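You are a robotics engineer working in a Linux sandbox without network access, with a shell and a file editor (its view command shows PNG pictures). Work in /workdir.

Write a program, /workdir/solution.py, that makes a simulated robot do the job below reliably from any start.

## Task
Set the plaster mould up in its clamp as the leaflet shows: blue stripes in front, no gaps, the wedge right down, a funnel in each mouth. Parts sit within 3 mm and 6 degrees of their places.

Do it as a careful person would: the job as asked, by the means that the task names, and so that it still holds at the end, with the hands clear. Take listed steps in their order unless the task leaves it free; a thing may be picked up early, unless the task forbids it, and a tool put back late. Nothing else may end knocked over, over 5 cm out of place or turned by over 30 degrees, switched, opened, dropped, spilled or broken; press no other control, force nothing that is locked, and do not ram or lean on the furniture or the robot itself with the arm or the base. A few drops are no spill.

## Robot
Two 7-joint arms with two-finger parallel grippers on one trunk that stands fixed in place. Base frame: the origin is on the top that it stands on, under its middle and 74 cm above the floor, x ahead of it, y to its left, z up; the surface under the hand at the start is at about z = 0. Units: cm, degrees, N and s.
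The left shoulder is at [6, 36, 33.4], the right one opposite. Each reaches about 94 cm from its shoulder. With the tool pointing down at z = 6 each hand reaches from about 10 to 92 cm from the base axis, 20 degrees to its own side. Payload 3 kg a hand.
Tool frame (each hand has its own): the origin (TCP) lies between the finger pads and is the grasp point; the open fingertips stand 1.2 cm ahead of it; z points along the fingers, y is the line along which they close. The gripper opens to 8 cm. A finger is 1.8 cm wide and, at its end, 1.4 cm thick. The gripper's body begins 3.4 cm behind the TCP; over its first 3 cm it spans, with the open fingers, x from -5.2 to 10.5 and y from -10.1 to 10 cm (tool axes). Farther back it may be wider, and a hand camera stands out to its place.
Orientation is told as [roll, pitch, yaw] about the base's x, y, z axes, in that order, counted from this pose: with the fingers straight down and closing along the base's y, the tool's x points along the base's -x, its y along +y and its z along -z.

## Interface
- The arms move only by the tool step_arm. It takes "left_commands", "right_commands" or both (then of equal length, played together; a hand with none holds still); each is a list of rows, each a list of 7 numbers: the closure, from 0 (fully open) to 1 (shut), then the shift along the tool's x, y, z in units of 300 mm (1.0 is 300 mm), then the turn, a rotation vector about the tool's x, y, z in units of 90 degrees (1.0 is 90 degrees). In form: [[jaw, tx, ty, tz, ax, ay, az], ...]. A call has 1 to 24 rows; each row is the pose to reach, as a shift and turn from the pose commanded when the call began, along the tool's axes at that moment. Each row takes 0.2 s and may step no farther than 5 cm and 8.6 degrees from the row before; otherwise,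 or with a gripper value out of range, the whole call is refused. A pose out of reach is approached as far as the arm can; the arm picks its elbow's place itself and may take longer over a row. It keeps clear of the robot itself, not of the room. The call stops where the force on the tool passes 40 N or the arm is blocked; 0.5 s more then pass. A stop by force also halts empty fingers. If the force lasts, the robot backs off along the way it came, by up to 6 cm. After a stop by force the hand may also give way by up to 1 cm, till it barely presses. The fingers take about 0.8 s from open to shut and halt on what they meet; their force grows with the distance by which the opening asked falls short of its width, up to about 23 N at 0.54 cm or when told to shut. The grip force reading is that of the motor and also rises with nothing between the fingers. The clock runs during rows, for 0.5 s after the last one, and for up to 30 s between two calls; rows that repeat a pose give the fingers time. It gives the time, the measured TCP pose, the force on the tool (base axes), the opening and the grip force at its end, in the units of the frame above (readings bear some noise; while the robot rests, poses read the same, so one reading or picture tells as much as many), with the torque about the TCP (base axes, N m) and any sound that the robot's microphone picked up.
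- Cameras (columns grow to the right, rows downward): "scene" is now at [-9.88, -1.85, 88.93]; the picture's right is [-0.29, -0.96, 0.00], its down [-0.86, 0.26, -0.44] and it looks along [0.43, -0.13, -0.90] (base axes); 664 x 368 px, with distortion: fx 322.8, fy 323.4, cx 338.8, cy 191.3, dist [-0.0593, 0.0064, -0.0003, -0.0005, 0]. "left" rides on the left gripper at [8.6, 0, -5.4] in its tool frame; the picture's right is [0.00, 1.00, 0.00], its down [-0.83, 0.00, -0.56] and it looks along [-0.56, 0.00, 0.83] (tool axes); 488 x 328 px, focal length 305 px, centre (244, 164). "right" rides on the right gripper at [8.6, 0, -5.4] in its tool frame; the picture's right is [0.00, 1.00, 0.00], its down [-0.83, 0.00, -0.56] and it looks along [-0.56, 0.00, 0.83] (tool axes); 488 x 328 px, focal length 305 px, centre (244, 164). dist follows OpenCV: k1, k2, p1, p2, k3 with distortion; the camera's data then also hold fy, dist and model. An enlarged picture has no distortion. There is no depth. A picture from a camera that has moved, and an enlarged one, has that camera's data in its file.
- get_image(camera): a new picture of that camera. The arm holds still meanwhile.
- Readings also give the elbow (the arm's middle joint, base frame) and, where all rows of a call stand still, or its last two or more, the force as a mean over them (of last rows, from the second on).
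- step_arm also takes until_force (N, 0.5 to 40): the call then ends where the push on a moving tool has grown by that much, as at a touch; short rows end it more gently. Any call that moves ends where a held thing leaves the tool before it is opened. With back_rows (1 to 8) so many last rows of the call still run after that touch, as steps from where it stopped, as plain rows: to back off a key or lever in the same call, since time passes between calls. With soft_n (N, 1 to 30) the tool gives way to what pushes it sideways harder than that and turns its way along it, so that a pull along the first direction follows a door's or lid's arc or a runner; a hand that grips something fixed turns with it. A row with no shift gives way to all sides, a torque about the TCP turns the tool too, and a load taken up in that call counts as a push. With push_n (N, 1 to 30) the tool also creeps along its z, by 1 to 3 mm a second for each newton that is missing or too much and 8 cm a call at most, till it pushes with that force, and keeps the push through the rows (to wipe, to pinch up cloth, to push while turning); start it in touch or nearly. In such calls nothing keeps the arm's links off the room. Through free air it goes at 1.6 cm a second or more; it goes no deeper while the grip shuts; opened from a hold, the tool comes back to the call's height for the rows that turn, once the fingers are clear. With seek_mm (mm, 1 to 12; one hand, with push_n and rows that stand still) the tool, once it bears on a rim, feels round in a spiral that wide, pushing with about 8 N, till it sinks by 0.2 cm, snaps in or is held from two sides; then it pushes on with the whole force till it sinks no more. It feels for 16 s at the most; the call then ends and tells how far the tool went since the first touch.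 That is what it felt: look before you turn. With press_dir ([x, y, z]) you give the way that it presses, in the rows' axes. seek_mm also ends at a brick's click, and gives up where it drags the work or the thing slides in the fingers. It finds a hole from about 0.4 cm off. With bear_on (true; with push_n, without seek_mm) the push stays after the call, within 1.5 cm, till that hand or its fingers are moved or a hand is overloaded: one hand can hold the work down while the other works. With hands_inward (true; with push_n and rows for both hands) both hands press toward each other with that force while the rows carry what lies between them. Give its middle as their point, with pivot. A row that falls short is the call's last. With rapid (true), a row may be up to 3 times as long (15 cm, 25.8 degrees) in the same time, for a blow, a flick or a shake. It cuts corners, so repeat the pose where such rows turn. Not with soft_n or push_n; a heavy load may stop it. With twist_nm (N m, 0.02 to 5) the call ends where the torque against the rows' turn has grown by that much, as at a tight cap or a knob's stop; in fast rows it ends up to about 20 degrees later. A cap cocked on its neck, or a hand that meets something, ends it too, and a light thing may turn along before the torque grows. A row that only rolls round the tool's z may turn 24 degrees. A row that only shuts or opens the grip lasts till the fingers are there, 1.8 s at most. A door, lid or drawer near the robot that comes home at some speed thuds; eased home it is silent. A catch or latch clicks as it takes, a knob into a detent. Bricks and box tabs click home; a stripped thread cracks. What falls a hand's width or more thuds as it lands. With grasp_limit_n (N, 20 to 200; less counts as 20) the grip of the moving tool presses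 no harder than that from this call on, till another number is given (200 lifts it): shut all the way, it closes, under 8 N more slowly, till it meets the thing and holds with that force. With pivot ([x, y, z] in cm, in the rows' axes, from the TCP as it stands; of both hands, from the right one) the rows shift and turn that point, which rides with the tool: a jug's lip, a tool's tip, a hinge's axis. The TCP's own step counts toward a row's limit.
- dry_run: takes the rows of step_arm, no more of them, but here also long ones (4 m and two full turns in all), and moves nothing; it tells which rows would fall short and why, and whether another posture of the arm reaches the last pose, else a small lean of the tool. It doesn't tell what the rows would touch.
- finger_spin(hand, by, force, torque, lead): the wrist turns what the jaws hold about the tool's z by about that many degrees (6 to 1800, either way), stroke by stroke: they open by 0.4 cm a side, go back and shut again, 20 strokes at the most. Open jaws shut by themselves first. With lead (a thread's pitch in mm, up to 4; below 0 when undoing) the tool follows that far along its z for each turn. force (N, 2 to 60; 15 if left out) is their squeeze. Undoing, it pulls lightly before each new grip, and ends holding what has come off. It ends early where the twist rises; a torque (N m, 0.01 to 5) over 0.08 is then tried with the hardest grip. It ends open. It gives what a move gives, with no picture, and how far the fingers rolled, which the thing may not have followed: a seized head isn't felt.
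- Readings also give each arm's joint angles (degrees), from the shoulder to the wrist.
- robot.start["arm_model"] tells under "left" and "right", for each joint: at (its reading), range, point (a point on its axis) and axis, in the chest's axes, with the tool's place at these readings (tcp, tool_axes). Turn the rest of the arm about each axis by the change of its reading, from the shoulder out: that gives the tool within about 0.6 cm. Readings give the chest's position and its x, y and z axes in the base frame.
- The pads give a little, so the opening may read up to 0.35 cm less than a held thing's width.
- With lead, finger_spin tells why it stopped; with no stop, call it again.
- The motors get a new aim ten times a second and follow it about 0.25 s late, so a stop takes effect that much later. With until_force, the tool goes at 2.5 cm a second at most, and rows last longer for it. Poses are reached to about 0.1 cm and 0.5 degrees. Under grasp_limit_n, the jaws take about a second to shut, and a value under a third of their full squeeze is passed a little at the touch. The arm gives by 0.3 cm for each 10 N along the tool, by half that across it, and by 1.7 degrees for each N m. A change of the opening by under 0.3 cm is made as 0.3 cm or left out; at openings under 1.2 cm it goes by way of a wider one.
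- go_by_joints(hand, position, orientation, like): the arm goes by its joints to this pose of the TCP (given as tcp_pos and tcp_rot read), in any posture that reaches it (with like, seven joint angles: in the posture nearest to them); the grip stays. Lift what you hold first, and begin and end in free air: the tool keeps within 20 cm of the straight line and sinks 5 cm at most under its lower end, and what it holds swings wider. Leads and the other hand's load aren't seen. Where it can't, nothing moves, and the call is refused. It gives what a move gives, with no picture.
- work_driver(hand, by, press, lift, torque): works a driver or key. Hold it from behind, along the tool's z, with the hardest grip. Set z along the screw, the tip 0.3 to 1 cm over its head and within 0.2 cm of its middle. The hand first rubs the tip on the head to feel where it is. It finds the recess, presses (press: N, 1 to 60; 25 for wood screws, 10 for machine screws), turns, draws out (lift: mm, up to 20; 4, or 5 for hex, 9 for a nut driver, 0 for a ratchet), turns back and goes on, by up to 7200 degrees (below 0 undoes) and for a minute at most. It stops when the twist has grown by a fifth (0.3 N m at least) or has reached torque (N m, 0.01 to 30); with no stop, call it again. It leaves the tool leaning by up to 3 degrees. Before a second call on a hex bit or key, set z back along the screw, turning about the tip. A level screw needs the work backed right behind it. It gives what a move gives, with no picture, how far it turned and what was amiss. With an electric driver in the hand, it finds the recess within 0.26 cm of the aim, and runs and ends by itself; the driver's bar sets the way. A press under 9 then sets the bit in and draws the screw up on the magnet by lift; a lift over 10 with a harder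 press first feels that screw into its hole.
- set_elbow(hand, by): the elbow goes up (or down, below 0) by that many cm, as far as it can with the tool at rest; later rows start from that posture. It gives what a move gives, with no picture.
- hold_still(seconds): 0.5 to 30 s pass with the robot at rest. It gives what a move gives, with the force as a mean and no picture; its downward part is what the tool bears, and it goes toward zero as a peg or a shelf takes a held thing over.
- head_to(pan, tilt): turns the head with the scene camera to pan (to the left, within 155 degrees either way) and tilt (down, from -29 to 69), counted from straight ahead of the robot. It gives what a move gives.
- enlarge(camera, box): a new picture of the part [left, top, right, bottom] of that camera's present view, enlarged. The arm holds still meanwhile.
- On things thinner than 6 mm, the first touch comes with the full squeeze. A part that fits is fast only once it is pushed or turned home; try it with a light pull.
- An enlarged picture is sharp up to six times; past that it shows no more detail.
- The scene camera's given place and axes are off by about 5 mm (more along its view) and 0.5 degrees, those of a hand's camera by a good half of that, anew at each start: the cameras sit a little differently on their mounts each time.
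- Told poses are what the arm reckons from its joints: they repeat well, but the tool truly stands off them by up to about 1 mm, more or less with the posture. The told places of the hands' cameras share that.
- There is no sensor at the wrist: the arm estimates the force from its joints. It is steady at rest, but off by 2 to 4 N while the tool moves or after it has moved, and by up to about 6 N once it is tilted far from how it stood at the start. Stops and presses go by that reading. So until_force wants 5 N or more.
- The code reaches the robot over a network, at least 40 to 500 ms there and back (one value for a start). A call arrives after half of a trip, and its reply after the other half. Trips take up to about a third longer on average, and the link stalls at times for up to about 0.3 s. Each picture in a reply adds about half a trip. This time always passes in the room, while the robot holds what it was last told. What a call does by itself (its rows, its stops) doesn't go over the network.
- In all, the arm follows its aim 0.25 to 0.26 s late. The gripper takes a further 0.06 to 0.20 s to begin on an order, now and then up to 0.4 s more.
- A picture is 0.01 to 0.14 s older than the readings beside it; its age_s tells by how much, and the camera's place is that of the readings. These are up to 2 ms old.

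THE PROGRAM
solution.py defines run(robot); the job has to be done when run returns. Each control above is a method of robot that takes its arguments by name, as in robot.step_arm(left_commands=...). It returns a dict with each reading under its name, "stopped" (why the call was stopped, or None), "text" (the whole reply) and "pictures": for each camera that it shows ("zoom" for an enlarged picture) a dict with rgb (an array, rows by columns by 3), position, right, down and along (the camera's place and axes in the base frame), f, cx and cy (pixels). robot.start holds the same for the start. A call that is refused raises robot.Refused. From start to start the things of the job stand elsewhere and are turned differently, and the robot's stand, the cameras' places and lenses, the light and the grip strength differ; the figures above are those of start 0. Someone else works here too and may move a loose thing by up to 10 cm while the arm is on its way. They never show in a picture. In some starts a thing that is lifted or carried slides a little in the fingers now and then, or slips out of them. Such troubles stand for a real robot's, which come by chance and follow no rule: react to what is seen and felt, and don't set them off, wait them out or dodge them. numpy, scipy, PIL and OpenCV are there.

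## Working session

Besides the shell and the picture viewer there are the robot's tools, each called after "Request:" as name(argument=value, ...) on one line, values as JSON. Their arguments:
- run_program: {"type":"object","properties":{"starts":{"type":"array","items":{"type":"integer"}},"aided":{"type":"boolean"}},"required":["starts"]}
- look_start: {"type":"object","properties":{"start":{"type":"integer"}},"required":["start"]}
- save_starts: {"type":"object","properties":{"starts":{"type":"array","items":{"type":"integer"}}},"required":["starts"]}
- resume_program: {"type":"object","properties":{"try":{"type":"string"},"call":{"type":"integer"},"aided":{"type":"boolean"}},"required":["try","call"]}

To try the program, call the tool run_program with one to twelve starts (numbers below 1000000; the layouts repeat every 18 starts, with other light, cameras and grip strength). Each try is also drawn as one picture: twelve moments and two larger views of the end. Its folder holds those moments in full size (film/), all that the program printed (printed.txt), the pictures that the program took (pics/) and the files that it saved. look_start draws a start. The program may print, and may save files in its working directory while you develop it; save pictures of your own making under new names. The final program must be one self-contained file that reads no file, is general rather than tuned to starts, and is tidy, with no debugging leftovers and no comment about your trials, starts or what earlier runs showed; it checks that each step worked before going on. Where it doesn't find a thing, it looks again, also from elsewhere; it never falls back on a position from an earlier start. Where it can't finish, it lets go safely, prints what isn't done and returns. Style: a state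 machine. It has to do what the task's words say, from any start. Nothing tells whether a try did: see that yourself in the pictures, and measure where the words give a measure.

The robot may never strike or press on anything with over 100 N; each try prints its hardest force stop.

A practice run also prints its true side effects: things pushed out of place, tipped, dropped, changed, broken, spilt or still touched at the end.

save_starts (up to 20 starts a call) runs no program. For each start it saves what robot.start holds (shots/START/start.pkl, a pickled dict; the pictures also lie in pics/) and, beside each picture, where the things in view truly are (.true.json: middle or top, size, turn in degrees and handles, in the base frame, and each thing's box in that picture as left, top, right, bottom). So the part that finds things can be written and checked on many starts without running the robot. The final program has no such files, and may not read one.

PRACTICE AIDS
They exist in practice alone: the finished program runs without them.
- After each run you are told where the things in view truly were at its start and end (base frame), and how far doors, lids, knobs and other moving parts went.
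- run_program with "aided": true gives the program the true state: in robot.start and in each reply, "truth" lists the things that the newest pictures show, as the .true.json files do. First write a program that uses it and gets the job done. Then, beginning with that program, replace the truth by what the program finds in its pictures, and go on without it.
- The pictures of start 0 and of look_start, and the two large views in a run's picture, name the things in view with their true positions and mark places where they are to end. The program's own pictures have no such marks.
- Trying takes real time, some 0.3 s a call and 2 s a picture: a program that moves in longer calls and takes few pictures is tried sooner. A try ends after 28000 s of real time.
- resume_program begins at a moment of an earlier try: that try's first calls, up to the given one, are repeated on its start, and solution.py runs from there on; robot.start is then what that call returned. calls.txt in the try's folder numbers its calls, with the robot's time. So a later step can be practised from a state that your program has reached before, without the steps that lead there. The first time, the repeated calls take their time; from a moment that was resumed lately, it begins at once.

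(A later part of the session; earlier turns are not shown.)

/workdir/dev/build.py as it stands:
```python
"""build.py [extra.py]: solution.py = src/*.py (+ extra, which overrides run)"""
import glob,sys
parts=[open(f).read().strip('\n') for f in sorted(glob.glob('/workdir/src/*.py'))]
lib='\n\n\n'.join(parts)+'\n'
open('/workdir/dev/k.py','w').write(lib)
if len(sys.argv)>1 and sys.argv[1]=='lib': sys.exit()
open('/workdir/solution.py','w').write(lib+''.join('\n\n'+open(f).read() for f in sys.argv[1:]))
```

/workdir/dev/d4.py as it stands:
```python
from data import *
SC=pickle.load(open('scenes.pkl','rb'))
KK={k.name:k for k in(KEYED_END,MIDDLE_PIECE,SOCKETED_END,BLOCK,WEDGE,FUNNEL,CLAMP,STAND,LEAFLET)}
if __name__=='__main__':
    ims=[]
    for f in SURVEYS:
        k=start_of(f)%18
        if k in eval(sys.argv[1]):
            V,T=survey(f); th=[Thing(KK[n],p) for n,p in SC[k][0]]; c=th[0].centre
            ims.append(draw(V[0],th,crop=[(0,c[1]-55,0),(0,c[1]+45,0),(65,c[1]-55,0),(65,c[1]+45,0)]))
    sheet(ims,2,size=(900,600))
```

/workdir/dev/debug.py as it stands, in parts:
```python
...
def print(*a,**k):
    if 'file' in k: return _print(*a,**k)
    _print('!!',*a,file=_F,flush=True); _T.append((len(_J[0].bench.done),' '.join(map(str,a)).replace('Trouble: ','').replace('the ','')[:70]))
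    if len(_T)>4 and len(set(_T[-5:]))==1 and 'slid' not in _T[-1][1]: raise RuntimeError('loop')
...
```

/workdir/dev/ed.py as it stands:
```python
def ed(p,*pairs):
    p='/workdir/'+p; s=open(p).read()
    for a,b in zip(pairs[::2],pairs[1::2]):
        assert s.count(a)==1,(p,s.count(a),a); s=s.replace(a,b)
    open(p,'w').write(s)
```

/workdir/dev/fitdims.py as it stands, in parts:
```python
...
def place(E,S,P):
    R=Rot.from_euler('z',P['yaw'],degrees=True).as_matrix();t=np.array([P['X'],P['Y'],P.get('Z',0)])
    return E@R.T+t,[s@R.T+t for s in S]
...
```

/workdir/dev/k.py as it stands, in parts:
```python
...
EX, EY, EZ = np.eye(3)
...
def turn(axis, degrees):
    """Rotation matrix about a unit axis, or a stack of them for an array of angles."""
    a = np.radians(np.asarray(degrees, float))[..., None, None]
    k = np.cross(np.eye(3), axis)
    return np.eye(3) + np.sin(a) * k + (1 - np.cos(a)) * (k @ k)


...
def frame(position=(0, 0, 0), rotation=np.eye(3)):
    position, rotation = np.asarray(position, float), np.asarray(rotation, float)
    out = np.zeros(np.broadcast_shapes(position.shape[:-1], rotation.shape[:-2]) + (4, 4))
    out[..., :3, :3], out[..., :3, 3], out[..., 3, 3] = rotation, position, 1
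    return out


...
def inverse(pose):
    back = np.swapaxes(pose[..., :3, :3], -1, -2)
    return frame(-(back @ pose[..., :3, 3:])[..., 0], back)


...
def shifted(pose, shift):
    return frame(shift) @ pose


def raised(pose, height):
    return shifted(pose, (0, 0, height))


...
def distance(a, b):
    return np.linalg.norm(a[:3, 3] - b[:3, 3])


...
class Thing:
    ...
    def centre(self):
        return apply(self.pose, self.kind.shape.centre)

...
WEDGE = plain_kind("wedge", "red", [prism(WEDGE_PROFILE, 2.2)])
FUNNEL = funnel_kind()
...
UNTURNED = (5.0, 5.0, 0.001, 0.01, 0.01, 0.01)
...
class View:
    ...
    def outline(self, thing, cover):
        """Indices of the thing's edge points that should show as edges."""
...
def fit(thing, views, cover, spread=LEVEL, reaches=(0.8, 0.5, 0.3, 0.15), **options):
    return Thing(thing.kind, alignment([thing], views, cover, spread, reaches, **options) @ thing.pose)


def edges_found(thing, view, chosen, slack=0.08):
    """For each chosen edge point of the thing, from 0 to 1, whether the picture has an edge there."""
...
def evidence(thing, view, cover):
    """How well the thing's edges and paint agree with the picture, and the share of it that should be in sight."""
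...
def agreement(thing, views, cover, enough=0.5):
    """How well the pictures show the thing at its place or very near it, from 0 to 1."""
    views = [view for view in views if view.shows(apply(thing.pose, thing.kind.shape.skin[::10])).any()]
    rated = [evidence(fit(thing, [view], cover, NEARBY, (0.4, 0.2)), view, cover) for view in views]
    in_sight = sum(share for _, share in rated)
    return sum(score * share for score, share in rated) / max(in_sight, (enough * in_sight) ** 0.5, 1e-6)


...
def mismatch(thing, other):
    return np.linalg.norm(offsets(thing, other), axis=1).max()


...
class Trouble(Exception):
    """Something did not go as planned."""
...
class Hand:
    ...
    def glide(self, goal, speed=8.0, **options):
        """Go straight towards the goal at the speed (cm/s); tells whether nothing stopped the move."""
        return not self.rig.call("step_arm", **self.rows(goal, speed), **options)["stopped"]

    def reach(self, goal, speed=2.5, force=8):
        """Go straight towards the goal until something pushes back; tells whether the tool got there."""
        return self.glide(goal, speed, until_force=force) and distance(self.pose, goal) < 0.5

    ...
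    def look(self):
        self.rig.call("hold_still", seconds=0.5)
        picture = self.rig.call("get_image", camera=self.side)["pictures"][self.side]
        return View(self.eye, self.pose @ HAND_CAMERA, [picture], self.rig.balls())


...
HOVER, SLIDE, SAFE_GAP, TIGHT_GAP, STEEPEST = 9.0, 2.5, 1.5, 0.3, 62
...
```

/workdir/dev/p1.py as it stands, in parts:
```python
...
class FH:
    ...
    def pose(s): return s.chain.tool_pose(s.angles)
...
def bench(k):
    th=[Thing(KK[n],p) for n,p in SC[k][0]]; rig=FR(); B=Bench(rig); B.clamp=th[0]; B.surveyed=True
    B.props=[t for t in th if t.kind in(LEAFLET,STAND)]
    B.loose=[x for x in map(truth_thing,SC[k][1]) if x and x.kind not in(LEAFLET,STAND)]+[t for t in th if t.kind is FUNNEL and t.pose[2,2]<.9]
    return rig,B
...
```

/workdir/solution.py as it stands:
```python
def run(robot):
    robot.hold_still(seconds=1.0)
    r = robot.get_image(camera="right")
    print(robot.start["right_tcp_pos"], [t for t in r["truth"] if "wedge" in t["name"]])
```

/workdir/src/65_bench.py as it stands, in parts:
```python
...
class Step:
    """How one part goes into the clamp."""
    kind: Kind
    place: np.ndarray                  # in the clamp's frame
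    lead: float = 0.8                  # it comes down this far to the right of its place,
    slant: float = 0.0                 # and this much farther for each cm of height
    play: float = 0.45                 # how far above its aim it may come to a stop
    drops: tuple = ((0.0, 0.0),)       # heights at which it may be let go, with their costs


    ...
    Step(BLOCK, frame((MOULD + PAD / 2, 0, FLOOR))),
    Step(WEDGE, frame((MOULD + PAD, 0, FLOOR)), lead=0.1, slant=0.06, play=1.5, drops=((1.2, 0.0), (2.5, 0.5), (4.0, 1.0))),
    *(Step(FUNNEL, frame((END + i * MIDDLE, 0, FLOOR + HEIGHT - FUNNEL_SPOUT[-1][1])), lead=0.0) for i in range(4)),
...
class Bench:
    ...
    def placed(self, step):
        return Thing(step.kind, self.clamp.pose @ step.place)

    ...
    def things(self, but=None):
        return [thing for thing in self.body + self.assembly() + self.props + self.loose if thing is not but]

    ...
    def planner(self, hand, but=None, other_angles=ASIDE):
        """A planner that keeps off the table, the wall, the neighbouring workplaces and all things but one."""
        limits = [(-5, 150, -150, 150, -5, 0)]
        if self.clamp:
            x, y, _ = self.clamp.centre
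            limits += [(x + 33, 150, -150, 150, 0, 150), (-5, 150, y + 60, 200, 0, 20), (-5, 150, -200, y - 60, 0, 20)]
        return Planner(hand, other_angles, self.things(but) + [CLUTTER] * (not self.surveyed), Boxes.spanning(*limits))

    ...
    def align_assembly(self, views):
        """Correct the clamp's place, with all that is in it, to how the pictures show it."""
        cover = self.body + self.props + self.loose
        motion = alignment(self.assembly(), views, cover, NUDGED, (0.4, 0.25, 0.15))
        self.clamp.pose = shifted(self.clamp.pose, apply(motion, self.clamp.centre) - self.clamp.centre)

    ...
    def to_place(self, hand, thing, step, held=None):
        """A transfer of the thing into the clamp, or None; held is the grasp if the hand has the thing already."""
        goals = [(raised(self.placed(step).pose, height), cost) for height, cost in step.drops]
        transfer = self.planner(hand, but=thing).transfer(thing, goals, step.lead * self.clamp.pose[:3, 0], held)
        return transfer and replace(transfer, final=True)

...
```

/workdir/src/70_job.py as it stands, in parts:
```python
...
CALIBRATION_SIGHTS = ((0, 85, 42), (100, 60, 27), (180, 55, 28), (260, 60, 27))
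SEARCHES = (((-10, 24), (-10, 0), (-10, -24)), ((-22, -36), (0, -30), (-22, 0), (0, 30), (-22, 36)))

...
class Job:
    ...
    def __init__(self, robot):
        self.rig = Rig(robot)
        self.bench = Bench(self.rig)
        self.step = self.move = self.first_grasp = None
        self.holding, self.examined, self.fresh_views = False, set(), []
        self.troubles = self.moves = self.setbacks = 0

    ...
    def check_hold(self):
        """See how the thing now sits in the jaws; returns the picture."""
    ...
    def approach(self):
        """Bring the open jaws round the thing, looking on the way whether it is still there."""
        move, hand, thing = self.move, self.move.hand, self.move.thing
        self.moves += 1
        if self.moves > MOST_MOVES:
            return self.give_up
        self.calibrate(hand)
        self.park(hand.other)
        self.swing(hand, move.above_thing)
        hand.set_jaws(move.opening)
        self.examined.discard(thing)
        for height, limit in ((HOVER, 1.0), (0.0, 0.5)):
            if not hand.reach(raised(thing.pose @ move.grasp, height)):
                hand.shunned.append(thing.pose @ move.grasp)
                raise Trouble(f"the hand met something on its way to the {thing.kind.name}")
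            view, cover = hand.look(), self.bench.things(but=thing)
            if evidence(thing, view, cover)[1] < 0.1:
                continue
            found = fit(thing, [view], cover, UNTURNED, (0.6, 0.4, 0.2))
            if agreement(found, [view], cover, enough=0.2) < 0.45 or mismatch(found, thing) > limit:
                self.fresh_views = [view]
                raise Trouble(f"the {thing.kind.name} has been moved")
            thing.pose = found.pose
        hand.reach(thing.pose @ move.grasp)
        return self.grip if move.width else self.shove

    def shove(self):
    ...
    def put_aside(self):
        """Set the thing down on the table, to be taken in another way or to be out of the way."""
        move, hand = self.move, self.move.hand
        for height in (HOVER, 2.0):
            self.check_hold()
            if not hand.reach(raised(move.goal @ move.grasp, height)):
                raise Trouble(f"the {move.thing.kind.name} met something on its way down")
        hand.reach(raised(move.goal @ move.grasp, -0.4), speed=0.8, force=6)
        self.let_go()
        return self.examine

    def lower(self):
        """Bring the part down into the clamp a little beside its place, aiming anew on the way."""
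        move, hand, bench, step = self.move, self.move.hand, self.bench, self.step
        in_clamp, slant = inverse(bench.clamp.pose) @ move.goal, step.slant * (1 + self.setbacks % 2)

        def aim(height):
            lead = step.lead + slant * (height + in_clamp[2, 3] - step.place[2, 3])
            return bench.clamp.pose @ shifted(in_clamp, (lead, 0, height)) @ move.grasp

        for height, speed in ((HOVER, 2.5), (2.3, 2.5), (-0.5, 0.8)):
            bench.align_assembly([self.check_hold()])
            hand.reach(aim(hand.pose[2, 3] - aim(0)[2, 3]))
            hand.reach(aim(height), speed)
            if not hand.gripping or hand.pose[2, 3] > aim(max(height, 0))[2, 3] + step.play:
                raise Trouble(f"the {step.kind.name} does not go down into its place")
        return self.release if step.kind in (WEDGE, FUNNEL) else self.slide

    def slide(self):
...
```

```bash
cd /workdir/dev; python3 - <<'E'
from ed import ed
ed('src/65_bench.py','drops=((1.2, 0.0), (2.5, 0.5), (4.0, 1.0))','drops=((0.6, 0.0),)')
E
python3 build.py lib; python3 - <<'E'
from p1 import *
for k in sorted(SC):
    rig,B=bench(k); w=[t for t in B.loose if t.kind is WEDGE][0]
    if w.pose[2,2]<.9: print(k, w.centre.round(1), 'clamp',B.clamp.pose[:2,3].round(1), 'long axis', w.pose[:3,2].round(2))
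E
time python3 p1.py
```

```text
1 [ 25.3 -24.    0.8] clamp [39.4  6. ] long axis [-0.99 -0.03  0.12]
4 [ 38.5 -71.3   0.8] clamp [ 38.9 -34.5] long axis [-0.58 -0.8   0.12]
5 [ 30.8 -25.4   0.8] clamp [39.6  5.4] long axis [-0.74  0.66  0.12]
6 [ 26.8 -24.4   0.8] clamp [39.6  5.1] long axis [0.61 0.78 0.12]
8 [ 26.1 -19.7   3. ] clamp [39.5  5.1] long axis [-0.27  0.95  0.12]
13 [ 33.1 -27.5   0.8] clamp [39.9  5.5] long axis [-0.95 -0.27  0.12]
16 [ 21.1 -24.3   0.8] clamp [39.4  5.3] long axis [-0.99  0.07  0.12]
 0 [miR6.8/40 [ 21 -44]->[ 42 -50]]miR1.4/5 prL7.1/0 27s
 1 soR5.1/15 [weL5.8/12 [ 25 -24]->[40 22]]weL7.2/53 36s
 2 [prL3.3/10 [45 -2]->[ 32 -24]]miL8.9/25 [weL7.9/40 [31 -8]->[40 32]]prL4.2/0 weL7.9/40 61s
 3 prL7.6/0 24s
 4 miR6.1/40 [miR5.9/40 [ 11 -52]->[ 42 -16]]miR1.4/5 weR9.6/53 fuL5.7/15 fuL6.5/15 fuR9.4/10 fuR8.5/35 40s
 5 prL5.8/5 [weL2.6/3 [ 31 -25]->[38 20]]weL7.8/53 fuL9.6/40 19s
 6 [prR3.7/30 [ 24 -46]->[36 21]]prR4.3/0 [weL2.6/7 [ 27 -24]->[50 22]]weL10.7/53 28s
 7 miL9.3/20 prL7.1/10 13s
 8 [weL5.4/8 [ 26 -20]->[46 31]]weL10.7/48 26s
 9 [prL6.3/10 [ 27 -35]->[34 17]]prL7.2/0 fuL5.2/15 27s
11 miR5.7/25 [prL9.5/0 [ 17 -18]->[ 26 -26]]prL5.0/5 17s
13 keL5.8/10 miL11.0/40 [weL4.0/18 [ 33 -28]->[ 34 -27]][weL3.6/2 [ 29 -29]->[38 20]]weL7.3/53 26s
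14 miL6.3/5 [weR7.5/40 [ 24 -16]->[23 26]][miL6.9/25 [ 14 -21]->[42 18]]miL1.7/5 soR8.6/30 [prL4.8/20 [ 22 -27]->[42 18]]prL4.3/0 weL7.2/53 53s
16 [weL6.4/17 [ 21 -24]->[50 29]]weR12.9/28 fuR6.8/17 33s
real	3m37.054s
user	6m43.735s
sys	0m21.927s
```

```bash
cd /workdir/dev; python3 - <<'E'
from ed import ed
ed('src/65_bench.py',', drops=((0.6, 0.0),))',')',
'''    drops: tuple = ((0.0, 0.0),)       # heights at which it may be let go, with their costs
''','',
'''        goals = [(raised(self.placed(step).pose, height), cost) for height, cost in step.drops]
        transfer = self.planner(hand, but=thing).transfer(thing, goals, step.lead * self.clamp.pose[:3, 0], held)
''','''        goal, lead = self.placed(step).pose, step.lead * self.clamp.pose[:3, 0]
        transfer = self.planner(hand, but=thing).transfer(thing, [(goal, 0)], lead, held)
''','lead=0.1, slant=0.06, play=1.5','lead=0.05, slant=0.06, play=2.0')
ed('src/70_job.py',
'''        """Bring the part down into the clamp a little beside its place, aiming anew on the way."""
        move, hand, bench, step = self.move, self.move.hand, self.bench, self.step
        in_clamp, slant = inverse(bench.clamp.pose) @ move.goal, step.slant * (1 + self.setbacks % 2)

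        def aim(height):
            lead = step.lead + slant * (height + in_clamp[2, 3] - step.place[2, 3])
            return bench.clamp.pose @ shifted(in_clamp, (lead, 0, height)) @ move.grasp

        for height, speed in ((HOVER, 2.5), (2.3, 2.5), (-0.5, 0.8)):
            bench.align_assembly([self.check_hold()])
            hand.reach(aim(hand.pose[2, 3] - aim(0)[2, 3]))
            hand.reach(aim(height), speed)
            if not hand.gripping or hand.pose[2, 3] > aim(max(height, 0))[2, 3] + step.play:
                raise Trouble(f"the {step.kind.name} does not go down into its place")
        return self.release if step.kind in (WEDGE, FUNNEL) else self.slide
''','''        """Bring the part down a little beside its place, aiming anew on the way and feeling round where it meets a rim."""
        move, hand, bench, step = self.move, self.move.hand, self.bench, self.step
        in_clamp, nudges = inverse(bench.clamp.pose) @ move.goal, list(NUDGES)

        def aim(height):
            return bench.clamp.pose @ shifted(in_clamp, (step.lead + step.slant * height, 0, height) + nudges[0]) @ move.grasp

        def elevation():
            return hand.pose[2, 3] - aim(0)[2, 3]

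        for height, speed in ((HOVER, 2.5), (2.3, 2.5), (-0.5, 0.8)):
            bench.align_assembly([self.check_hold()])
            while True:
                hand.reach(aim(elevation()))
                hand.reach(aim(height), speed)
                if elevation() < max(height, 0) + step.play:
                    break
                hand.glide(raised(hand.pose, 0.6))
                self.check_hold()
                del nudges[0]
                if not nudges:
                    raise Trouble(f"the {step.kind.name} does not go down into its place")
        return self.release if step.kind in (WEDGE, FUNNEL) else self.slide
''',
'''SEARCHES =''','''NUDGES = np.vstack([np.zeros(3), 0.36 * turn(EZ, [90, 270, 30, 210, 150, 330]) @ EX])
SEARCHES =''',
'''        for height in (HOVER, 2.0):
            self.check_hold()
            if not hand.reach(raised(move.goal @ move.grasp, height)):
                raise Trouble(f"the {move.thing.kind.name} met something on its way down")
        hand.reach(raised(move.goal @ move.grasp, -0.4), speed=0.8, force=6)
''','''        for height, speed in ((HOVER, 2.5), (2.0, 2.5), (-0.4, 0.8)):
            self.check_hold()
            if not hand.reach(raised(move.goal @ move.grasp, height), speed):
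                break
        if distance(hand.pose, move.goal @ move.grasp) > 4:
            raise Trouble(f"the {move.thing.kind.name} met something on its way down")
''',
'''            view, cover = hand.look(), self.bench.things(but=thing)
            if evidence(thing, view, cover)[1] < 0.1:
                continue
            found = fit(thing, [view], cover, UNTURNED, (0.6, 0.4, 0.2))
            if agreement(found, [view], cover, enough=0.2) < 0.45 or mismatch(found, thing) > limit:
                self.fresh_views = [view]
                raise Trouble(f"the {thing.kind.name} has been moved")
            thing.pose = found.pose
''','''            view, cover = hand.look(), self.bench.things(but=thing)
            found = fit(thing, [view], cover, UNTURNED, (0.6, 0.4, 0.2))
            edges = edges_found(found, view, view.outline(thing, cover))
            if len(edges) < 15:
                continue
            if edges.mean() > 0.35 and mismatch(found, thing) < limit:
                thing.pose = found.pose
            elif distance(thing.pose, self.doubted) > 0.5:
                self.doubted, self.fresh_views = thing.pose, [view]
                raise Trouble(f"the {thing.kind.name} has been moved")
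''',
'''        self.holding, self.examined, self.fresh_views = False, set(), []
''','''        self.holding, self.examined, self.fresh_views, self.doubted = False, set(), [], frame()
''')
E
python3 build.py lib; time python3 p1.py "[1,4,5,6,8,13,14,16]"
```

```text
 1 soR5.1/15 [weL5.8/12 [ 25 -24]->[40 22]]weL7.6/53 34s
 4 miR6.1/40 [miR5.9/40 [ 11 -52]->[ 42 -16]]miR1.4/5 weR9.9/53 fuL5.7/15 fuL6.5/15 fuR9.4/10 fuR8.5/35 33s
 5 prL5.8/5 [weL2.6/3 [ 31 -25]->[38 20]]weL8.3/53 fuL9.6/40 21s
 6 [prR3.7/30 [ 24 -46]->[36 21]]prR4.3/0 [weL2.6/7 [ 27 -24]->[50 22]]weL11.1/53 29s
 8 [weR8.8/23 [ 26 -20]->[20 16]]weL8.8/53 31s
13 keL5.8/10 miL11.0/40 [weL4.0/18 [ 33 -28]->[ 34 -27]][weL3.6/2 [ 29 -29]->[38 20]]weL7.7/53 38s
14 miL6.3/5 [weR7.5/40 [ 24 -16]->[23 26]][miL6.9/25 [ 14 -21]->[42 18]]miL1.7/5 soR8.6/30 [prL4.8/20 [ 22 -27]->[42 18]]prL4.3/0 weL7.6/53 68s
16 [weL6.4/17 [ 21 -24]->[50 29]]weR14.7/33 fuR6.8/17 42s
real	2m34.698s
user	4m38.181s
sys	0m15.683s
```

```bash
cd /workdir; python3 dev/build.py dev/debug.py; wc solution.py
```

```text
  1934  11449 100074 solution.py
```

Request:
run_program(starts=[0,1,4,5,6,7,9,11,14,15,16,17], aided=true)

```text
start 0: the program did not end by itself; ended at 756 s after 451 calls; force stops 0; side effects: none; picture: runs/020_start0/film.png
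truly, at the start (base frame, cm): keyed mould end middle [20.6, -11.4, 3.9], turned -155.0 degrees; middle mould piece middle [33.1, 6.0, 3.9], turned -4.0 degrees; middle mould piece middle [41.7, -48.4, 3.9], turned 49.0 degrees; socketed mould end middle [19.1, 5.2, 3.9], turned 54.0 degrees; pressure block middle [48.8, -29.4, 3.5], turned 166.0 degrees; red wedge middle [28.9, -30.9, 5.7], turned -89.0 degrees; slip funnel middle [28.6, -12.0, 2.9], turned -89.0 degrees; slip funnel middle [28.6, -16.6, 2.9], turned -89.0 degrees; slip funnel middle [28.7, -21.2, 2.9], turned -89.0 degrees; slip funnel middle [28.8, -25.8, 2.9], turned -89.0 degrees; leaflet middle [64.5, -19.2, 13.3], turned -90.0 degrees; funnel stand middle [28.7, -21.3, 1.1], turned -89.0 degrees
truly, at the end (base frame, cm): keyed mould end middle [39.5, -6.0, 5.1], turned -90.0 degrees; middle mould piece middle [39.5, -18.1, 5.1], turned -90.0 degrees; middle mould piece middle [39.4, -9.6, 5.1], turned -90.0 degrees; middle mould piece middle [39.5, -13.9, 5.1], turned -90.0 degrees; socketed mould end middle [39.5, -21.5, 5.1], turned -90.0 degrees; pressure block middle [39.5, -24.0, 4.7], turned 90.0 degrees; red wedge middle [39.5, -26.5, 6.4], turned -90.0 degrees; slip funnel middle [39.4, -11.7, 9.7], turned -43.0 degrees; slip funnel middle [28.6, -16.6, 2.9], turned -89.0 degrees; slip funnel middle [28.7, -21.2, 2.9], turned -89.0 degrees; slip funnel middle [39.5, -7.4, 9.7], turned -152.0 degrees; funnel stand middle [28.7, -21.3, 1.1], turned -89.0 degrees; leaflet middle [64.5, -19.2, 13.3], turned -90.0 degrees

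start 1: the program ran to its end; ended at 1071 s after 615 calls; force stops 0; side effects: none; picture: runs/020_start1/film.png
truly, at the start (base frame, cm): keyed mould end middle [15.5, -5.4, 3.9], turned 35.0 degrees; middle mould piece middle [31.7, -32.9, 3.9], turned 130.0 degrees; middle mould piece middle [35.4, 22.2, 3.9], turned 25.0 degrees; middle mould piece middle [40.0, -37.0, 3.9], turned 99.0 degrees; socketed mould end middle [20.2, 26.0, 3.9], turned -2.0 degrees; pressure block middle [50.0, -34.8, 3.5], turned 111.0 degrees; red wedge middle [25.3, -24.0, 0.8], turned -178.0 degrees; slip funnel middle [25.8, 11.7, 2.0], turned 5.0 degrees; slip funnel middle [27.5, -2.1, 2.9], turned -90.0 degrees; slip funnel middle [27.5, -6.7, 2.9], turned -90.0 degrees; slip funnel middle [27.5, -11.3, 2.9], turned -90.0 degrees; leaflet middle [55.8, -4.1, 13.3], turned -85.0 degrees; large fountain dish middle [34.5, 49.5, 1.3], turned -90.0 degrees; middle fountain dish middle [48.5, 54.5, 1.3], turned -90.0 degrees
truly, at the end (base frame, cm): keyed mould end middle [39.4, 3.9, 5.1], turned -90.0 degrees; middle mould piece middle [39.5, -3.9, 5.1], turned -90.0 degrees; middle mould piece middle [39.5, 0.3, 5.1], turned -90.0 degrees; middle mould piece middle [39.4, -8.2, 5.1], turned -90.0 degrees; socketed mould end middle [39.4, -11.6, 5.1], turned -90.0 degrees; pressure block middle [39.5, -14.1, 4.7], turned 90.0 degrees; red wedge middle [39.4, -16.5, 6.4], turned -90.0 degrees; slip funnel middle [39.5, 2.5, 9.7], turned 98.0 degrees; slip funnel middle [39.4, -10.2, 9.7], turned -150.0 degrees; slip funnel middle [39.4, -1.7, 9.7], turned -62.0 degrees; slip funnel middle [39.4, -6.0, 9.7], turned -14.0 degrees
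calls 615 done 11 troubles 1 moves 14 real 1373s |6:wedge has been moved.x1

start 4: the program ran to its end; ended at 779 s after 488 calls; force stops 0; side effects: none; picture: runs/020_start4/film.png
truly, at the start (base frame, cm): keyed mould end middle [45.1, -41.5, 3.9], turned 177.0 degrees; middle mould piece middle [20.3, -74.4, 3.9], turned 15.0 degrees; middle mould piece middle [12.6, -15.5, 3.9], turned 25.0 degrees; middle mould piece middle [10.9, -52.0, 3.9], turned 116.0 degrees; socketed mould end middle [50.1, -31.9, 3.9], turned -169.0 degrees; pressure block middle [40.9, -81.6, 3.5], turned -131.0 degrees; red wedge middle [38.5, -71.3, 0.8], turned -126.0 degrees; slip funnel middle [22.9, -29.7, 2.9], turned -76.0 degrees; slip funnel middle [24.1, -34.2, 2.9], turned -76.0 degrees; slip funnel middle [25.2, -38.6, 2.9], turned -76.0 degrees; slip funnel middle [26.4, -43.1, 2.9], turned -76.0 degrees; middle fountain dish middle [48.5, 14.5, 1.3], turned -90.0 degrees; large fountain dish middle [34.5, 9.5, 1.3], turned -90.0 degrees; leaflet middle [64.9, 32.0, 13.3], turned -90.0 degrees; bud spout middle [26.5, 18.0, 1.9], turned 90.0 degrees; blue underglaze pot middle [17.5, -107.8, 2.3], turned -100.0 degrees
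truly, at the end (base frame, cm): keyed mould end middle [39.5, -36.0, 5.1], turned -90.0 degrees; middle mould piece middle [39.5, -39.6, 5.1], turned -90.0 degrees; middle mould piece middle [39.5, -43.8, 5.1], turned -90.0 degrees; middle mould piece middle [39.5, -48.0, 5.1], turned -90.0 degrees; socketed mould end middle [39.5, -51.5, 5.1], turned -90.0 degrees; pressure block middle [39.6, -54.0, 4.7], turned -90.0 degrees; red wedge middle [39.6, -56.5, 6.4], turned -90.0 degrees; slip funnel middle [22.9, -29.7, 2.9], turned -76.0 degrees; slip funnel middle [24.1, -34.2, 2.9], turned -76.0 degrees; slip funnel middle [25.2, -38.6, 2.9], turned -76.0 degrees; slip funnel middle [26.4, -43.1, 2.9], turned -76.0 degrees
LOOP
calls 488 done 7 troubles 5 moves 8 real 1131s |6:there is no free way for right arm.x1 |7:left camera does not make out clamp.x5

start 5: the program ran to its end; ended at 1024 s after 540 calls; force stops 0; side effects: none; picture: runs/020_start5/film.png
truly, at the start (base frame, cm): keyed mould end middle [45.8, 19.8, 3.9], turned -180.0 degrees; middle mould piece middle [16.8, -8.1, 3.9], turned -42.0 degrees; middle mould piece middle [49.7, 4.3, 3.9], turned -170.0 degrees; middle mould piece middle [47.7, -27.5, 3.9], turned -60.0 degrees; socketed mould end middle [49.6, -6.2, 3.9], turned 42.0 degrees; pressure block middle [38.4, -37.9, 3.5], turned 58.0 degrees; red wedge middle [30.8, -25.3, 0.8], turned 138.0 degrees; slip funnel middle [31.2, 11.3, 2.9], turned -96.0 degrees; slip funnel middle [30.7, 6.7, 2.9], turned -96.0 degrees; slip funnel middle [30.2, 2.2, 2.9], turned -96.0 degrees; slip funnel middle [29.7, -2.4, 2.9], turned -96.0 degrees; leaflet middle [64.3, 1.6, 13.3], turned -91.0 degrees;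 funnel stand middle [30.2, 2.1, 1.1], turned -96.0 degrees
truly, at the end (base frame, cm): keyed mould end middle [39.4, 4.0, 5.1], turned -90.0 degrees; middle mould piece middle [39.4, 0.4, 5.1], turned -90.0 degrees; middle mould piece middle [39.5, -8.1, 5.1], turned -90.0 degrees; middle mould piece middle [39.5, -3.8, 5.1], turned -90.0 degrees; socketed mould end middle [39.6, -11.5, 5.1], turned -90.0 degrees; pressure block middle [39.5, -14.0, 4.7], turned -90.0 degrees; red wedge middle [39.6, -16.5, 6.4], turned -90.0 degrees; slip funnel middle [39.4, 2.6, 9.7], turned 157.0 degrees; slip funnel middle [39.4, -1.6, 9.7], turned -125.0 degrees; slip funnel middle [39.5, -5.8, 9.7], turned -129.0 degrees; slip funnel middle [39.6, -10.1, 9.7], turned 176.0 degrees
calls 540 done 11 troubles 0 moves 12 real 1264s

start 6: the program ran to its end; ended at 1007 s after 611 calls; force stops 0; side effects: none; picture: runs/020_start6/film.png
truly, at the start (base frame, cm): keyed mould end middle [33.1, 15.3, 3.9], turned 29.0 degrees; middle mould piece middle [16.6, -17.9, 3.9], turned 76.0 degrees; middle mould piece middle [44.9, 28.7, 3.9], turned 30.0 degrees; middle mould piece middle [31.6, -35.2, 3.9], turned 13.0 degrees; socketed mould end middle [34.7, 25.7, 3.9], turned -151.0 degrees; pressure block middle [24.2, -46.4, 3.5], turned 152.0 degrees; red wedge middle [26.8, -24.4, 0.8], turned 52.0 degrees; slip funnel middle [24.9, 5.2, 2.9], turned -77.0 degrees; slip funnel middle [26.0, 0.7, 2.9], turned -77.0 degrees; slip funnel middle [27.0, -3.8, 2.9], turned -77.0 degrees; slip funnel middle [28.1, -8.3, 2.9], turned -77.0 degrees; leaflet middle [61.5, -18.4, 13.3], turned -100.0 degrees; middle fountain dish middle [48.5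, 54.5, 1.3], turned -90.0 degrees; large fountain dish middle [34.5, 49.5, 1.3], turned -90.0 degrees; leaflet middle [64.8, 72.0, 13.3], turned -90.0 degrees; funnel stand middle [27.0, -3.8, 1.1], turned -77.0 degrees
truly, at the end (base frame, cm): keyed mould end middle [39.5, 4.0, 5.1], turned -90.0 degrees; middle mould piece middle [39.6, -8.1, 5.1], turned -90.0 degrees; middle mould piece middle [39.6, 0.3, 5.1], turned -90.0 degrees; middle mould piece middle [39.6, -3.9, 5.1], turned -90.0 degrees; socketed mould end middle [39.5, -11.6, 5.1], turned -90.0 degrees; pressure block middle [39.5, -14.1, 4.7], turned -90.0 degrees; red wedge middle [39.5, -16.5, 6.4], turned -90.0 degrees; slip funnel middle [39.6, -1.7, 9.7], turned 75.0 degrees; slip funnel middle [39.6, -5.9, 9.7], turned 18.0 degrees; slip funnel middle [39.6, 2.6, 9.7], turned -134.0 degrees; slip funnel middle [39.6, -10.1, 9.7], turned 22.0 degrees
calls 611 done 11 troubles 1 moves 14 real 1261s |3:middle mould piece has been moved.x1

start 7: the program ran to its end; ended at 365 s after 216 calls; force stops 0; side effects: none; picture: runs/020_start7/film.png
truly, at the start (base frame, cm): keyed mould end middle [36.8, 12.5, 3.9], turned -173.0 degrees; middle mould piece middle [24.5, -3.4, 3.9], turned 9.0 degrees; middle mould piece middle [48.4, 4.0, 3.9], turned 44.0 degrees; middle mould piece middle [20.2, -38.8, 3.9], turned -8.0 degrees; socketed mould end middle [28.5, 24.8, 3.9], turned -97.0 degrees; pressure block middle [50.1, -26.0, 3.5], turned -106.0 degrees; red wedge middle [30.9, -35.0, 5.7], turned -87.0 degrees; slip funnel middle [29.6, 9.4, 2.0], turned -25.0 degrees; slip funnel middle [30.3, -20.8, 2.9], turned -87.0 degrees; slip funnel middle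 [30.5, -25.4, 2.9], turned -87.0 degrees; slip funnel middle [30.7, -30.0, 2.9], turned -87.0 degrees; leaflet middle [64.8, -7.2, 13.3], turned -90.0 degrees; funnel stand middle [30.5, -25.4, 1.1], turned -87.0 degrees
truly, at the end (base frame, cm): keyed mould end middle [39.4, -1.0, 5.1], turned -90.0 degrees; middle mould piece middle [39.4, -4.6, 5.1], turned -90.0 degrees; middle mould piece middle [39.4, -8.9, 5.1], turned -90.0 degrees; middle mould piece middle [29.7, -50.4, 2.3], turned -25.0 degrees; socketed mould end middle [28.5, 24.8, 3.9], turned -97.0 degrees; pressure block middle [50.1, -26.0, 3.5], turned -106.0 degrees; red wedge middle [31.0, -35.0, 5.7], turned -88.0 degrees; slip funnel middle [30.3, -20.7, 2.9], turned -87.0 degrees; slip funnel middle [30.5, -25.3, 2.9], turned -87.0 degrees; slip funnel middle [30.7, -29.9, 2.9], turned -87.0 degrees; funnel stand middle [30.5, -25.4, 1.1], turned -87.0 degrees
LOOP
calls 216 done 3 troubles 5 moves 4 real 523s |3:left arm was stopped on its way: stopped (left hand): held thing left x1 |3:there is no free way for left arm.x5

start 9: the program ran to its end; ended at 951 s after 549 calls; force stops 1, the hardest at 40 N; side effects: none; picture: runs/020_start9/film.png
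truly, at the start (base frame, cm): keyed mould end middle [35.6, 12.7, 3.9], turned 36.0 degrees; middle mould piece middle [37.2, -34.4, 3.9], turned -2.0 degrees; middle mould piece middle [31.4, 20.8, 3.9], turned 114.0 degrees; middle mould piece middle [41.6, -20.2, 3.9], turned 3.0 degrees; socketed mould end middle [29.0, 3.9, 3.9], turned 100.0 degrees; pressure block middle [27.4, -34.9, 3.5], turned -158.0 degrees; red wedge middle [26.4, -24.0, 5.7], turned -78.0 degrees; slip funnel middle [21.3, 5.1, 2.0], turned -179.0 degrees; slip funnel middle [23.5, -10.0, 2.9], turned -78.0 degrees; slip funnel middle [24.4, -14.5, 2.9], turned -78.0 degrees; slip funnel middle [25.4, -19.0, 2.9], turned -78.0 degrees; leaflet middle [55.8, -2.9, 13.3], turned -91.0 degrees
truly, at the end (base frame, cm): keyed mould end middle [34.5, -1.1, 5.1], turned -90.0 degrees; middle mould piece middle [34.5, -8.9, 5.1], turned -90.0 degrees; middle mould piece middle [34.5, -13.1, 5.1], turned -89.0 degrees; middle mould piece middle [34.5, -4.7, 5.1], turned -90.0 degrees; socketed mould end middle [34.5, -16.6, 5.1], turned -90.0 degrees; pressure block middle [34.6, -19.1, 4.7], turned -90.0 degrees; red wedge middle [34.5, -21.5, 6.4], turned -90.0 degrees; slip funnel middle [34.5, -2.5, 9.7], turned -96.0 degrees; slip funnel middle [34.5, -6.7, 9.7], turned 39.0 degrees; slip funnel middle [34.4, -10.9, 9.7], turned 53.0 degrees; slip funnel middle [34.5, -15.1, 9.7], turned -160.0 degrees
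calls 549 done 11 troubles 3 moves 12 real 1237s |0:right arm was stopped on its way: stopped (right hand): arm was blockex2 |0:right arm was stopped on its way: stopped (right hand): force on tool x1

start 11: the program ran to its end; ended at 866 s after 525 calls; force stops 0; side effects: none; picture: runs/020_start11/film.png
truly, at the start (base frame, cm): keyed mould end middle [25.4, 18.7, 3.9], turned -47.0 degrees; middle mould piece middle [40.6, -16.8, 3.9], turned 179.0 degrees; middle mould piece middle [9.0, 8.1, 3.9], turned -146.0 degrees; middle mould piece middle [38.7, -30.8, 3.9], turned 22.0 degrees; socketed mould end middle [39.4, 24.7, 3.9], turned -160.0 degrees; pressure block middle [16.6, -18.5, 3.5], turned 164.0 degrees; red wedge middle [20.6, -9.9, 5.7], turned -106.0 degrees; slip funnel middle [25.9, 8.3, 2.9], turned -106.0 degrees; slip funnel middle [24.6, 3.8, 2.9], turned -106.0 degrees; slip funnel middle [23.3, -0.6, 2.9], turned -106.0 degrees; slip funnel middle [22.0, -5.0, 2.9], turned -106.0 degrees; leaflet middle [62.4, 11.6, 13.3], turned -97.0 degrees; funnel stand middle [23.3, -0.6, 1.1], turned -106.0 degrees
truly, at the end (base frame, cm): keyed mould end middle [39.5, 13.9, 5.1], turned -90.0 degrees; middle mould piece middle [39.6, 10.3, 5.1], turned -90.0 degrees; middle mould piece middle [39.6, 1.9, 5.1], turned -90.0 degrees; middle mould piece middle [39.6, 6.1, 5.1], turned -90.0 degrees; socketed mould end middle [39.6, -1.5, 5.1], turned -90.0 degrees; pressure block middle [39.5, -4.0, 4.7], turned -90.0 degrees; red wedge middle [39.6, -6.5, 6.4], turned -90.0 degrees; slip funnel middle [39.5, 12.6, 9.7], turned -144.0 degrees; slip funnel middle [39.6, 8.3, 9.7], turned -60.0 degrees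; slip funnel middle [39.6, 4.1, 9.7], turned -83.0 degrees; slip funnel middle [39.6, -0.1, 9.7], turned -25.0 degrees
calls 525 done 11 troubles 0 moves 12 real 1107s

start 14: the program ran to its end; ended at 776 s after 435 calls; force stops 0; side effects: none; picture: runs/020_start14/film.png
truly, at the start (base frame, cm): keyed mould end middle [38.6, 13.6, 3.9], turned -125.0 degrees; middle mould piece middle [14.0, -20.9, 3.9], turned -161.0 degrees; middle mould piece middle [11.0, -6.0, 3.9], turned 174.0 degrees; middle mould piece middle [31.1, -37.4, 3.9], turned -60.0 degrees; socketed mould end middle [14.4, 1.2, 3.9], turned 71.0 degrees; pressure block middle [22.4, -27.3, 3.5], turned -79.0 degrees; red wedge middle [23.5, -16.3, 5.7], turned -89.0 degrees; slip funnel middle [15.8, 7.7, 2.0], turned -79.0 degrees; slip funnel middle [23.3, -2.1, 2.9], turned -89.0 degrees; slip funnel middle [23.4, -6.7, 2.9], turned -89.0 degrees; slip funnel middle [23.4, -11.3, 2.9], turned -89.0 degrees; leaflet middle [55.7, -14.9, 13.3], turned -92.0 degrees
truly, at the end (base frame, cm): keyed mould end middle [34.5, 3.9, 5.1], turned -90.0 degrees; middle mould piece middle [14.0, -20.9, 3.9], turned -161.0 degrees; middle mould piece middle [34.5, -3.9, 5.1], turned -90.0 degrees; middle mould piece middle [34.4, 0.3, 5.1], turned -90.0 degrees; socketed mould end middle [14.4, 1.2, 3.9], turned 71.0 degrees; pressure block middle [22.4, -27.3, 3.5], turned -79.0 degrees; red wedge middle [24.0, 17.9, 0.8], turned 45.0 degrees; slip funnel middle [15.8, 7.7, 2.0], turned -79.0 degrees; slip funnel middle [23.3, -2.1, 2.9], turned -89.0 degrees; slip funnel middle [23.4, -6.7, 2.9], turned -89.0 degrees; slip funnel middle [23.4, -11.3,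 2.9], turned -89.0 degrees
LOOP
calls 435 done 3 troubles 6 moves 11 real 1137s |2:middle mould piece has been moved.x1 |2:there is no free way for left arm.x1 |3:there is no free way for left arm.x5

start 15: the program ran to its end; ended at 1205 s after 595 calls; force stops 0; side effects: none; picture: runs/020_start15/film.png
truly, at the start (base frame, cm): keyed mould end middle [45.1, 9.8, 3.9], turned 93.0 degrees; middle mould piece middle [4.9, -11.0, 3.9], turned -160.0 degrees; middle mould piece middle [37.3, 29.7, 3.9], turned 174.0 degrees; middle mould piece middle [43.4, -18.9, 3.9], turned -87.0 degrees; socketed mould end middle [38.7, 20.8, 3.9], turned -16.0 degrees; pressure block middle [15.5, -13.4, 3.5], turned 6.0 degrees; red wedge middle [31.8, -27.4, 0.8], turned 41.0 degrees; slip funnel middle [27.0, 16.9, 2.9], turned -101.0 degrees; slip funnel middle [26.2, 12.4, 2.9], turned -101.0 degrees; slip funnel middle [25.3, 7.9, 2.9], turned -101.0 degrees; slip funnel middle [24.5, 3.4, 2.9], turned -101.0 degrees; leaflet middle [60.3, 1.0, 13.3], turned -90.0 degrees; middle fountain dish middle [43.5, 59.5, 1.3], turned -90.0 degrees; large fountain dish middle [29.5, 54.5, 1.3], turned -90.0 degrees; leaflet middle [59.8, 77.0, 13.3], turned -90.0 degrees
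truly, at the end (base frame, cm): keyed mould end middle [34.5, 9.0, 5.1], turned -90.0 degrees; middle mould piece middle [34.5, -3.1, 5.1], turned -90.0 degrees; middle mould piece middle [34.5, 5.4, 5.1], turned -90.0 degrees; middle mould piece middle [34.5, 1.1, 5.1], turned -90.0 degrees; socketed mould end middle [34.5, -6.5, 5.1], turned -89.0 degrees; pressure block middle [34.6, -9.0, 4.7], turned -89.0 degrees; red wedge middle [34.5, -11.5, 6.4], turned -90.0 degrees; slip funnel middle [34.4, 7.7, 9.7], turned -30.0 degrees; slip funnel middle [34.5, 3.5, 9.7], turned -149.0 degrees; slip funnel middle [34.5, -0.8, 9.7], turned -46.0 degrees; slip funnel middle [34.4, -5.0, 9.7], turned -154.0 degrees
calls 595 done 11 troubles 2 moves 13 real 1397s |3:there is no free way for left arm.x2

start 16: the program ran to its end; ended at 1181 s after 695 calls; force stops 0; side effects: none; picture: runs/020_start16/film.png
truly, at the start (base frame, cm): keyed mould end middle [48.9, 21.2, 3.9], turned 131.0 degrees; middle mould piece middle [28.3, -40.7, 3.9], turned -132.0 degrees; middle mould piece middle [24.9, 15.3, 3.9], turned 175.0 degrees; middle mould piece middle [48.4, -27.7, 3.9], turned 56.0 degrees; socketed mould end middle [49.5, 10.9, 3.9], turned -20.0 degrees; pressure block middle [18.0, -13.1, 3.5], turned 30.0 degrees; red wedge middle [21.1, -24.3, 0.8], turned 176.0 degrees; slip funnel middle [23.6, 8.8, 1.4], turned 60.0 degrees; slip funnel middle [26.4, -1.8, 2.9], turned -84.0 degrees; slip funnel middle [26.9, -6.4, 2.9], turned -84.0 degrees; slip funnel middle [27.4, -11.0, 2.9], turned -84.0 degrees; leaflet middle [64.2, -8.8, 13.3], turned -90.0 degrees; middle fountain dish middle [48.5, 54.5, 1.3], turned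 -90.0 degrees; large fountain dish middle [34.5, 49.5, 1.3], turned -90.0 degrees
truly, at the end (base frame, cm): keyed mould end middle [39.5, 3.9, 5.1], turned -90.0 degrees; middle mould piece middle [39.5, -3.9, 5.1], turned -90.0 degrees; middle mould piece middle [39.5, 0.3, 5.1], turned -90.0 degrees; middle mould piece middle [39.5, -8.1, 5.1], turned -90.0 degrees; socketed mould end middle [39.5, -11.5, 5.1], turned -90.0 degrees; pressure block middle [39.5, -14.0, 4.7], turned 90.0 degrees; red wedge middle [39.5, -16.5, 6.4], turned -90.0 degrees; slip funnel middle [39.4, -10.1, 9.7], turned 75.0 degrees; slip funnel middle [39.5, 2.6, 9.7], turned 18.0 degrees; slip funnel middle [39.5, -5.9, 9.7], turned -136.0 degrees; slip funnel middle [39.5, -1.6, 9.7], turned 68.0 degrees
calls 695 done 11 troubles 3 moves 15 real 1445s |2:middle mould piece has been moved.x1 |2:left arm was stopped on its way: stopped (left hand): held thing left x1 |6:go_by_joints was refused: it found no way there; nothing moved.x1

start 17: the program ran to its end; ended at 969 s after 543 calls; force stops 0; side effects: none; picture: runs/020_start17/film.png
truly, at the start (base frame, cm): keyed mould end middle [31.3, 4.8, 3.9], turned -44.0 degrees; middle mould piece middle [45.3, -43.4, 3.9], turned -146.0 degrees; middle mould piece middle [19.9, 11.9, 3.9], turned 21.0 degrees; middle mould piece middle [49.8, -25.7, 3.9], turned 75.0 degrees; socketed mould end middle [40.9, 10.7, 3.9], turned 64.0 degrees; pressure block middle [47.9, -35.4, 3.5], turned 98.0 degrees; red wedge middle [26.7, -27.3, 5.7], turned -86.0 degrees; slip funnel middle [23.9, 0.0, 2.0], turned 173.0 degrees; slip funnel middle [25.7, -13.0, 2.9], turned -86.0 degrees; slip funnel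 middle [26.0, -17.6, 2.9], turned -86.0 degrees; slip funnel middle [26.4, -22.2, 2.9], turned -86.0 degrees; leaflet middle [65.2, -17.0, 13.3], turned -90.0 degrees; funnel stand middle [26.0, -17.7, 1.1], turned -86.0 degrees
truly, at the end (base frame, cm): keyed mould end middle [39.5, -6.1, 5.1], turned -90.0 degrees; middle mould piece middle [39.5, -13.9, 5.1], turned -90.0 degrees; middle mould piece middle [39.5, -9.7, 5.1], turned -90.0 degrees; middle mould piece middle [39.5, -18.1, 5.1], turned -90.0 degrees; socketed mould end middle [39.4, -21.6, 5.1], turned -90.0 degrees; pressure block middle [39.5, -24.1, 4.7], turned -90.0 degrees; red wedge middle [39.5, -26.5, 6.4], turned -90.0 degrees; slip funnel middle [39.5, -20.0, 9.7], turned 42.0 degrees; slip funnel middle [39.6, -7.5, 9.7], turned -38.0 degrees; slip funnel middle [39.5, -11.7, 9.7], turned -63.0 degrees; slip funnel middle [39.5, -15.9, 9.7], turned -52.0 degrees
calls 543 done 11 troubles 1 moves 12 real 1184s |10:funnel has been moved.x1
```

```bash
cd /workdir; ls runs/020_start0; cat runs/020_start0/printed.txt | tail; tail -5 runs/020_start0/log.txt | cut -c1-200; tail -3 runs/020_start0/calls.txt | cut -c1-200; echo; grep -n -B8 -A6 '^!!' runs/020_start9/log.txt | grep -v 'look F' | head -70 | cut -c1-220
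```

```text
calls.txt
film
film.png
log.txt
pics
printed.txt
solution.py
    identify funnel margin inf
    agreement funnel 0.99
    in_place funnel[ 12.35 -10.8    0.84][-0.7  0.6 78.6] 12.83 False  ERR[ 0.04 -0.12  0.11] dyaw77.5 slip f tilt0
   funnel[ 12.35 -10.8    0.84][-0.7  0.6 78.6]  ERR[ 0.04 -0.12  0.11] dyaw77.5 slip f tilt0
== choose #451
449 754.6 s go_by_joints
450 755.7 s hold_still
451 755.8 s get_image

1-== survey #0
2-  #1 t2 go_b l 0.0  p[40.31, 26.77, 58.96] r[1.8, -4.7, -34.9] F[1.0, -0.3, -0.6] w8.0  
3-  #2 t3 go_b r 37.0  p[62.38, -29.02, 37.09] r[0.0, 0.1, 1.1] F[1.7, -1.6, -1.3] w8.0 stopped (right hand): the arm was blocked (hand on something outside); the commanded pose is now the measured one 
4:!! Trouble: the right arm was stopped on its way: stopped (right hand): the arm was blocked (hand on something outside); the commanded pose is now the measured one.
5-== recover #2
6-  #4 t6 step l [0 0 0]  p[40.34, 26.74, 58.95] r[1.8, -4.6, -34.9] F[0.8, -0.3, 0.0] w8.0  
7-  #5 t7 step r [0 0 0]  p[62.38, -29.02, 37.09] r[0.0, 0.1, 1.1] F[1.7, -1.6, -1.3] w8.0  
8-== survey #5
9-  #6 t8 go_b r 35.0  p[61.19, -28.7, 38.72] r[0.1, 0.3, 3.1] F[2.0, -2.6, 0.7] w8.0 stopped (right hand): the force on the tool passed its limit at 40 N (the readings are from after the stop); the commanded pose is now
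10:!! Trouble: the right arm was stopped on its way: stopped (right hand): the force on the tool passed its limit at 40 N (the readings are from after the stop); the commanded pose is now the measured one.
11-== recover #6
12-  #8 t10 step l [0 0 0]  p[40.34, 26.74, 58.95] r[1.8, -4.6, -34.9] F[0.4, -0.4, -0.2] w8.0  
13-  #9 t12 step r [0 0 0]  p[61.18, -28.69, 38.72] r[0.1, 0.3, 3.1] F[2.0, -2.6, 0.7] w8.0  
14-== survey #9
15-  #10 t13 go_b r 34.0  p[60.5, -28.63, 39.16] r[0.1, 0.8, 4.3] F[-0.2, -1.8, -1.1] w8.0 stopped (right hand): the arm was blocked; the commanded pose is now the measured one 
16:!! Trouble: the right arm was stopped on its way: stopped (right hand): the arm was blocked; the commanded pose is now the measured one.
17-== recover #10
18-  #12 t15 step l [0 0 0]  p[40.35, 26.74, 58.94] r[1.8, -4.6, -34.9] F[0.6, 0.0, -0.7] w8.0  
19-  #13 t16 step r [0 0 0]  p[60.5, -28.63, 39.15] r[0.1, 0.8, 4.2] F[-0.3, -1.9, -1.1] w8.0  
20-== survey #13
21-  #14 t18 go_b r 1.0  p[40.37, -26.78, 58.99] r[-1.9, -4.9, 35.0] F[2.0, -1.3, -1.1] w8.0  
22-  #27 t34 go_b l 1.0  p[41.04, 42.19, 58.98] r[1.8, -4.6, -10.2] F[-0.1, -1.0, -0.4] w8.0  
```

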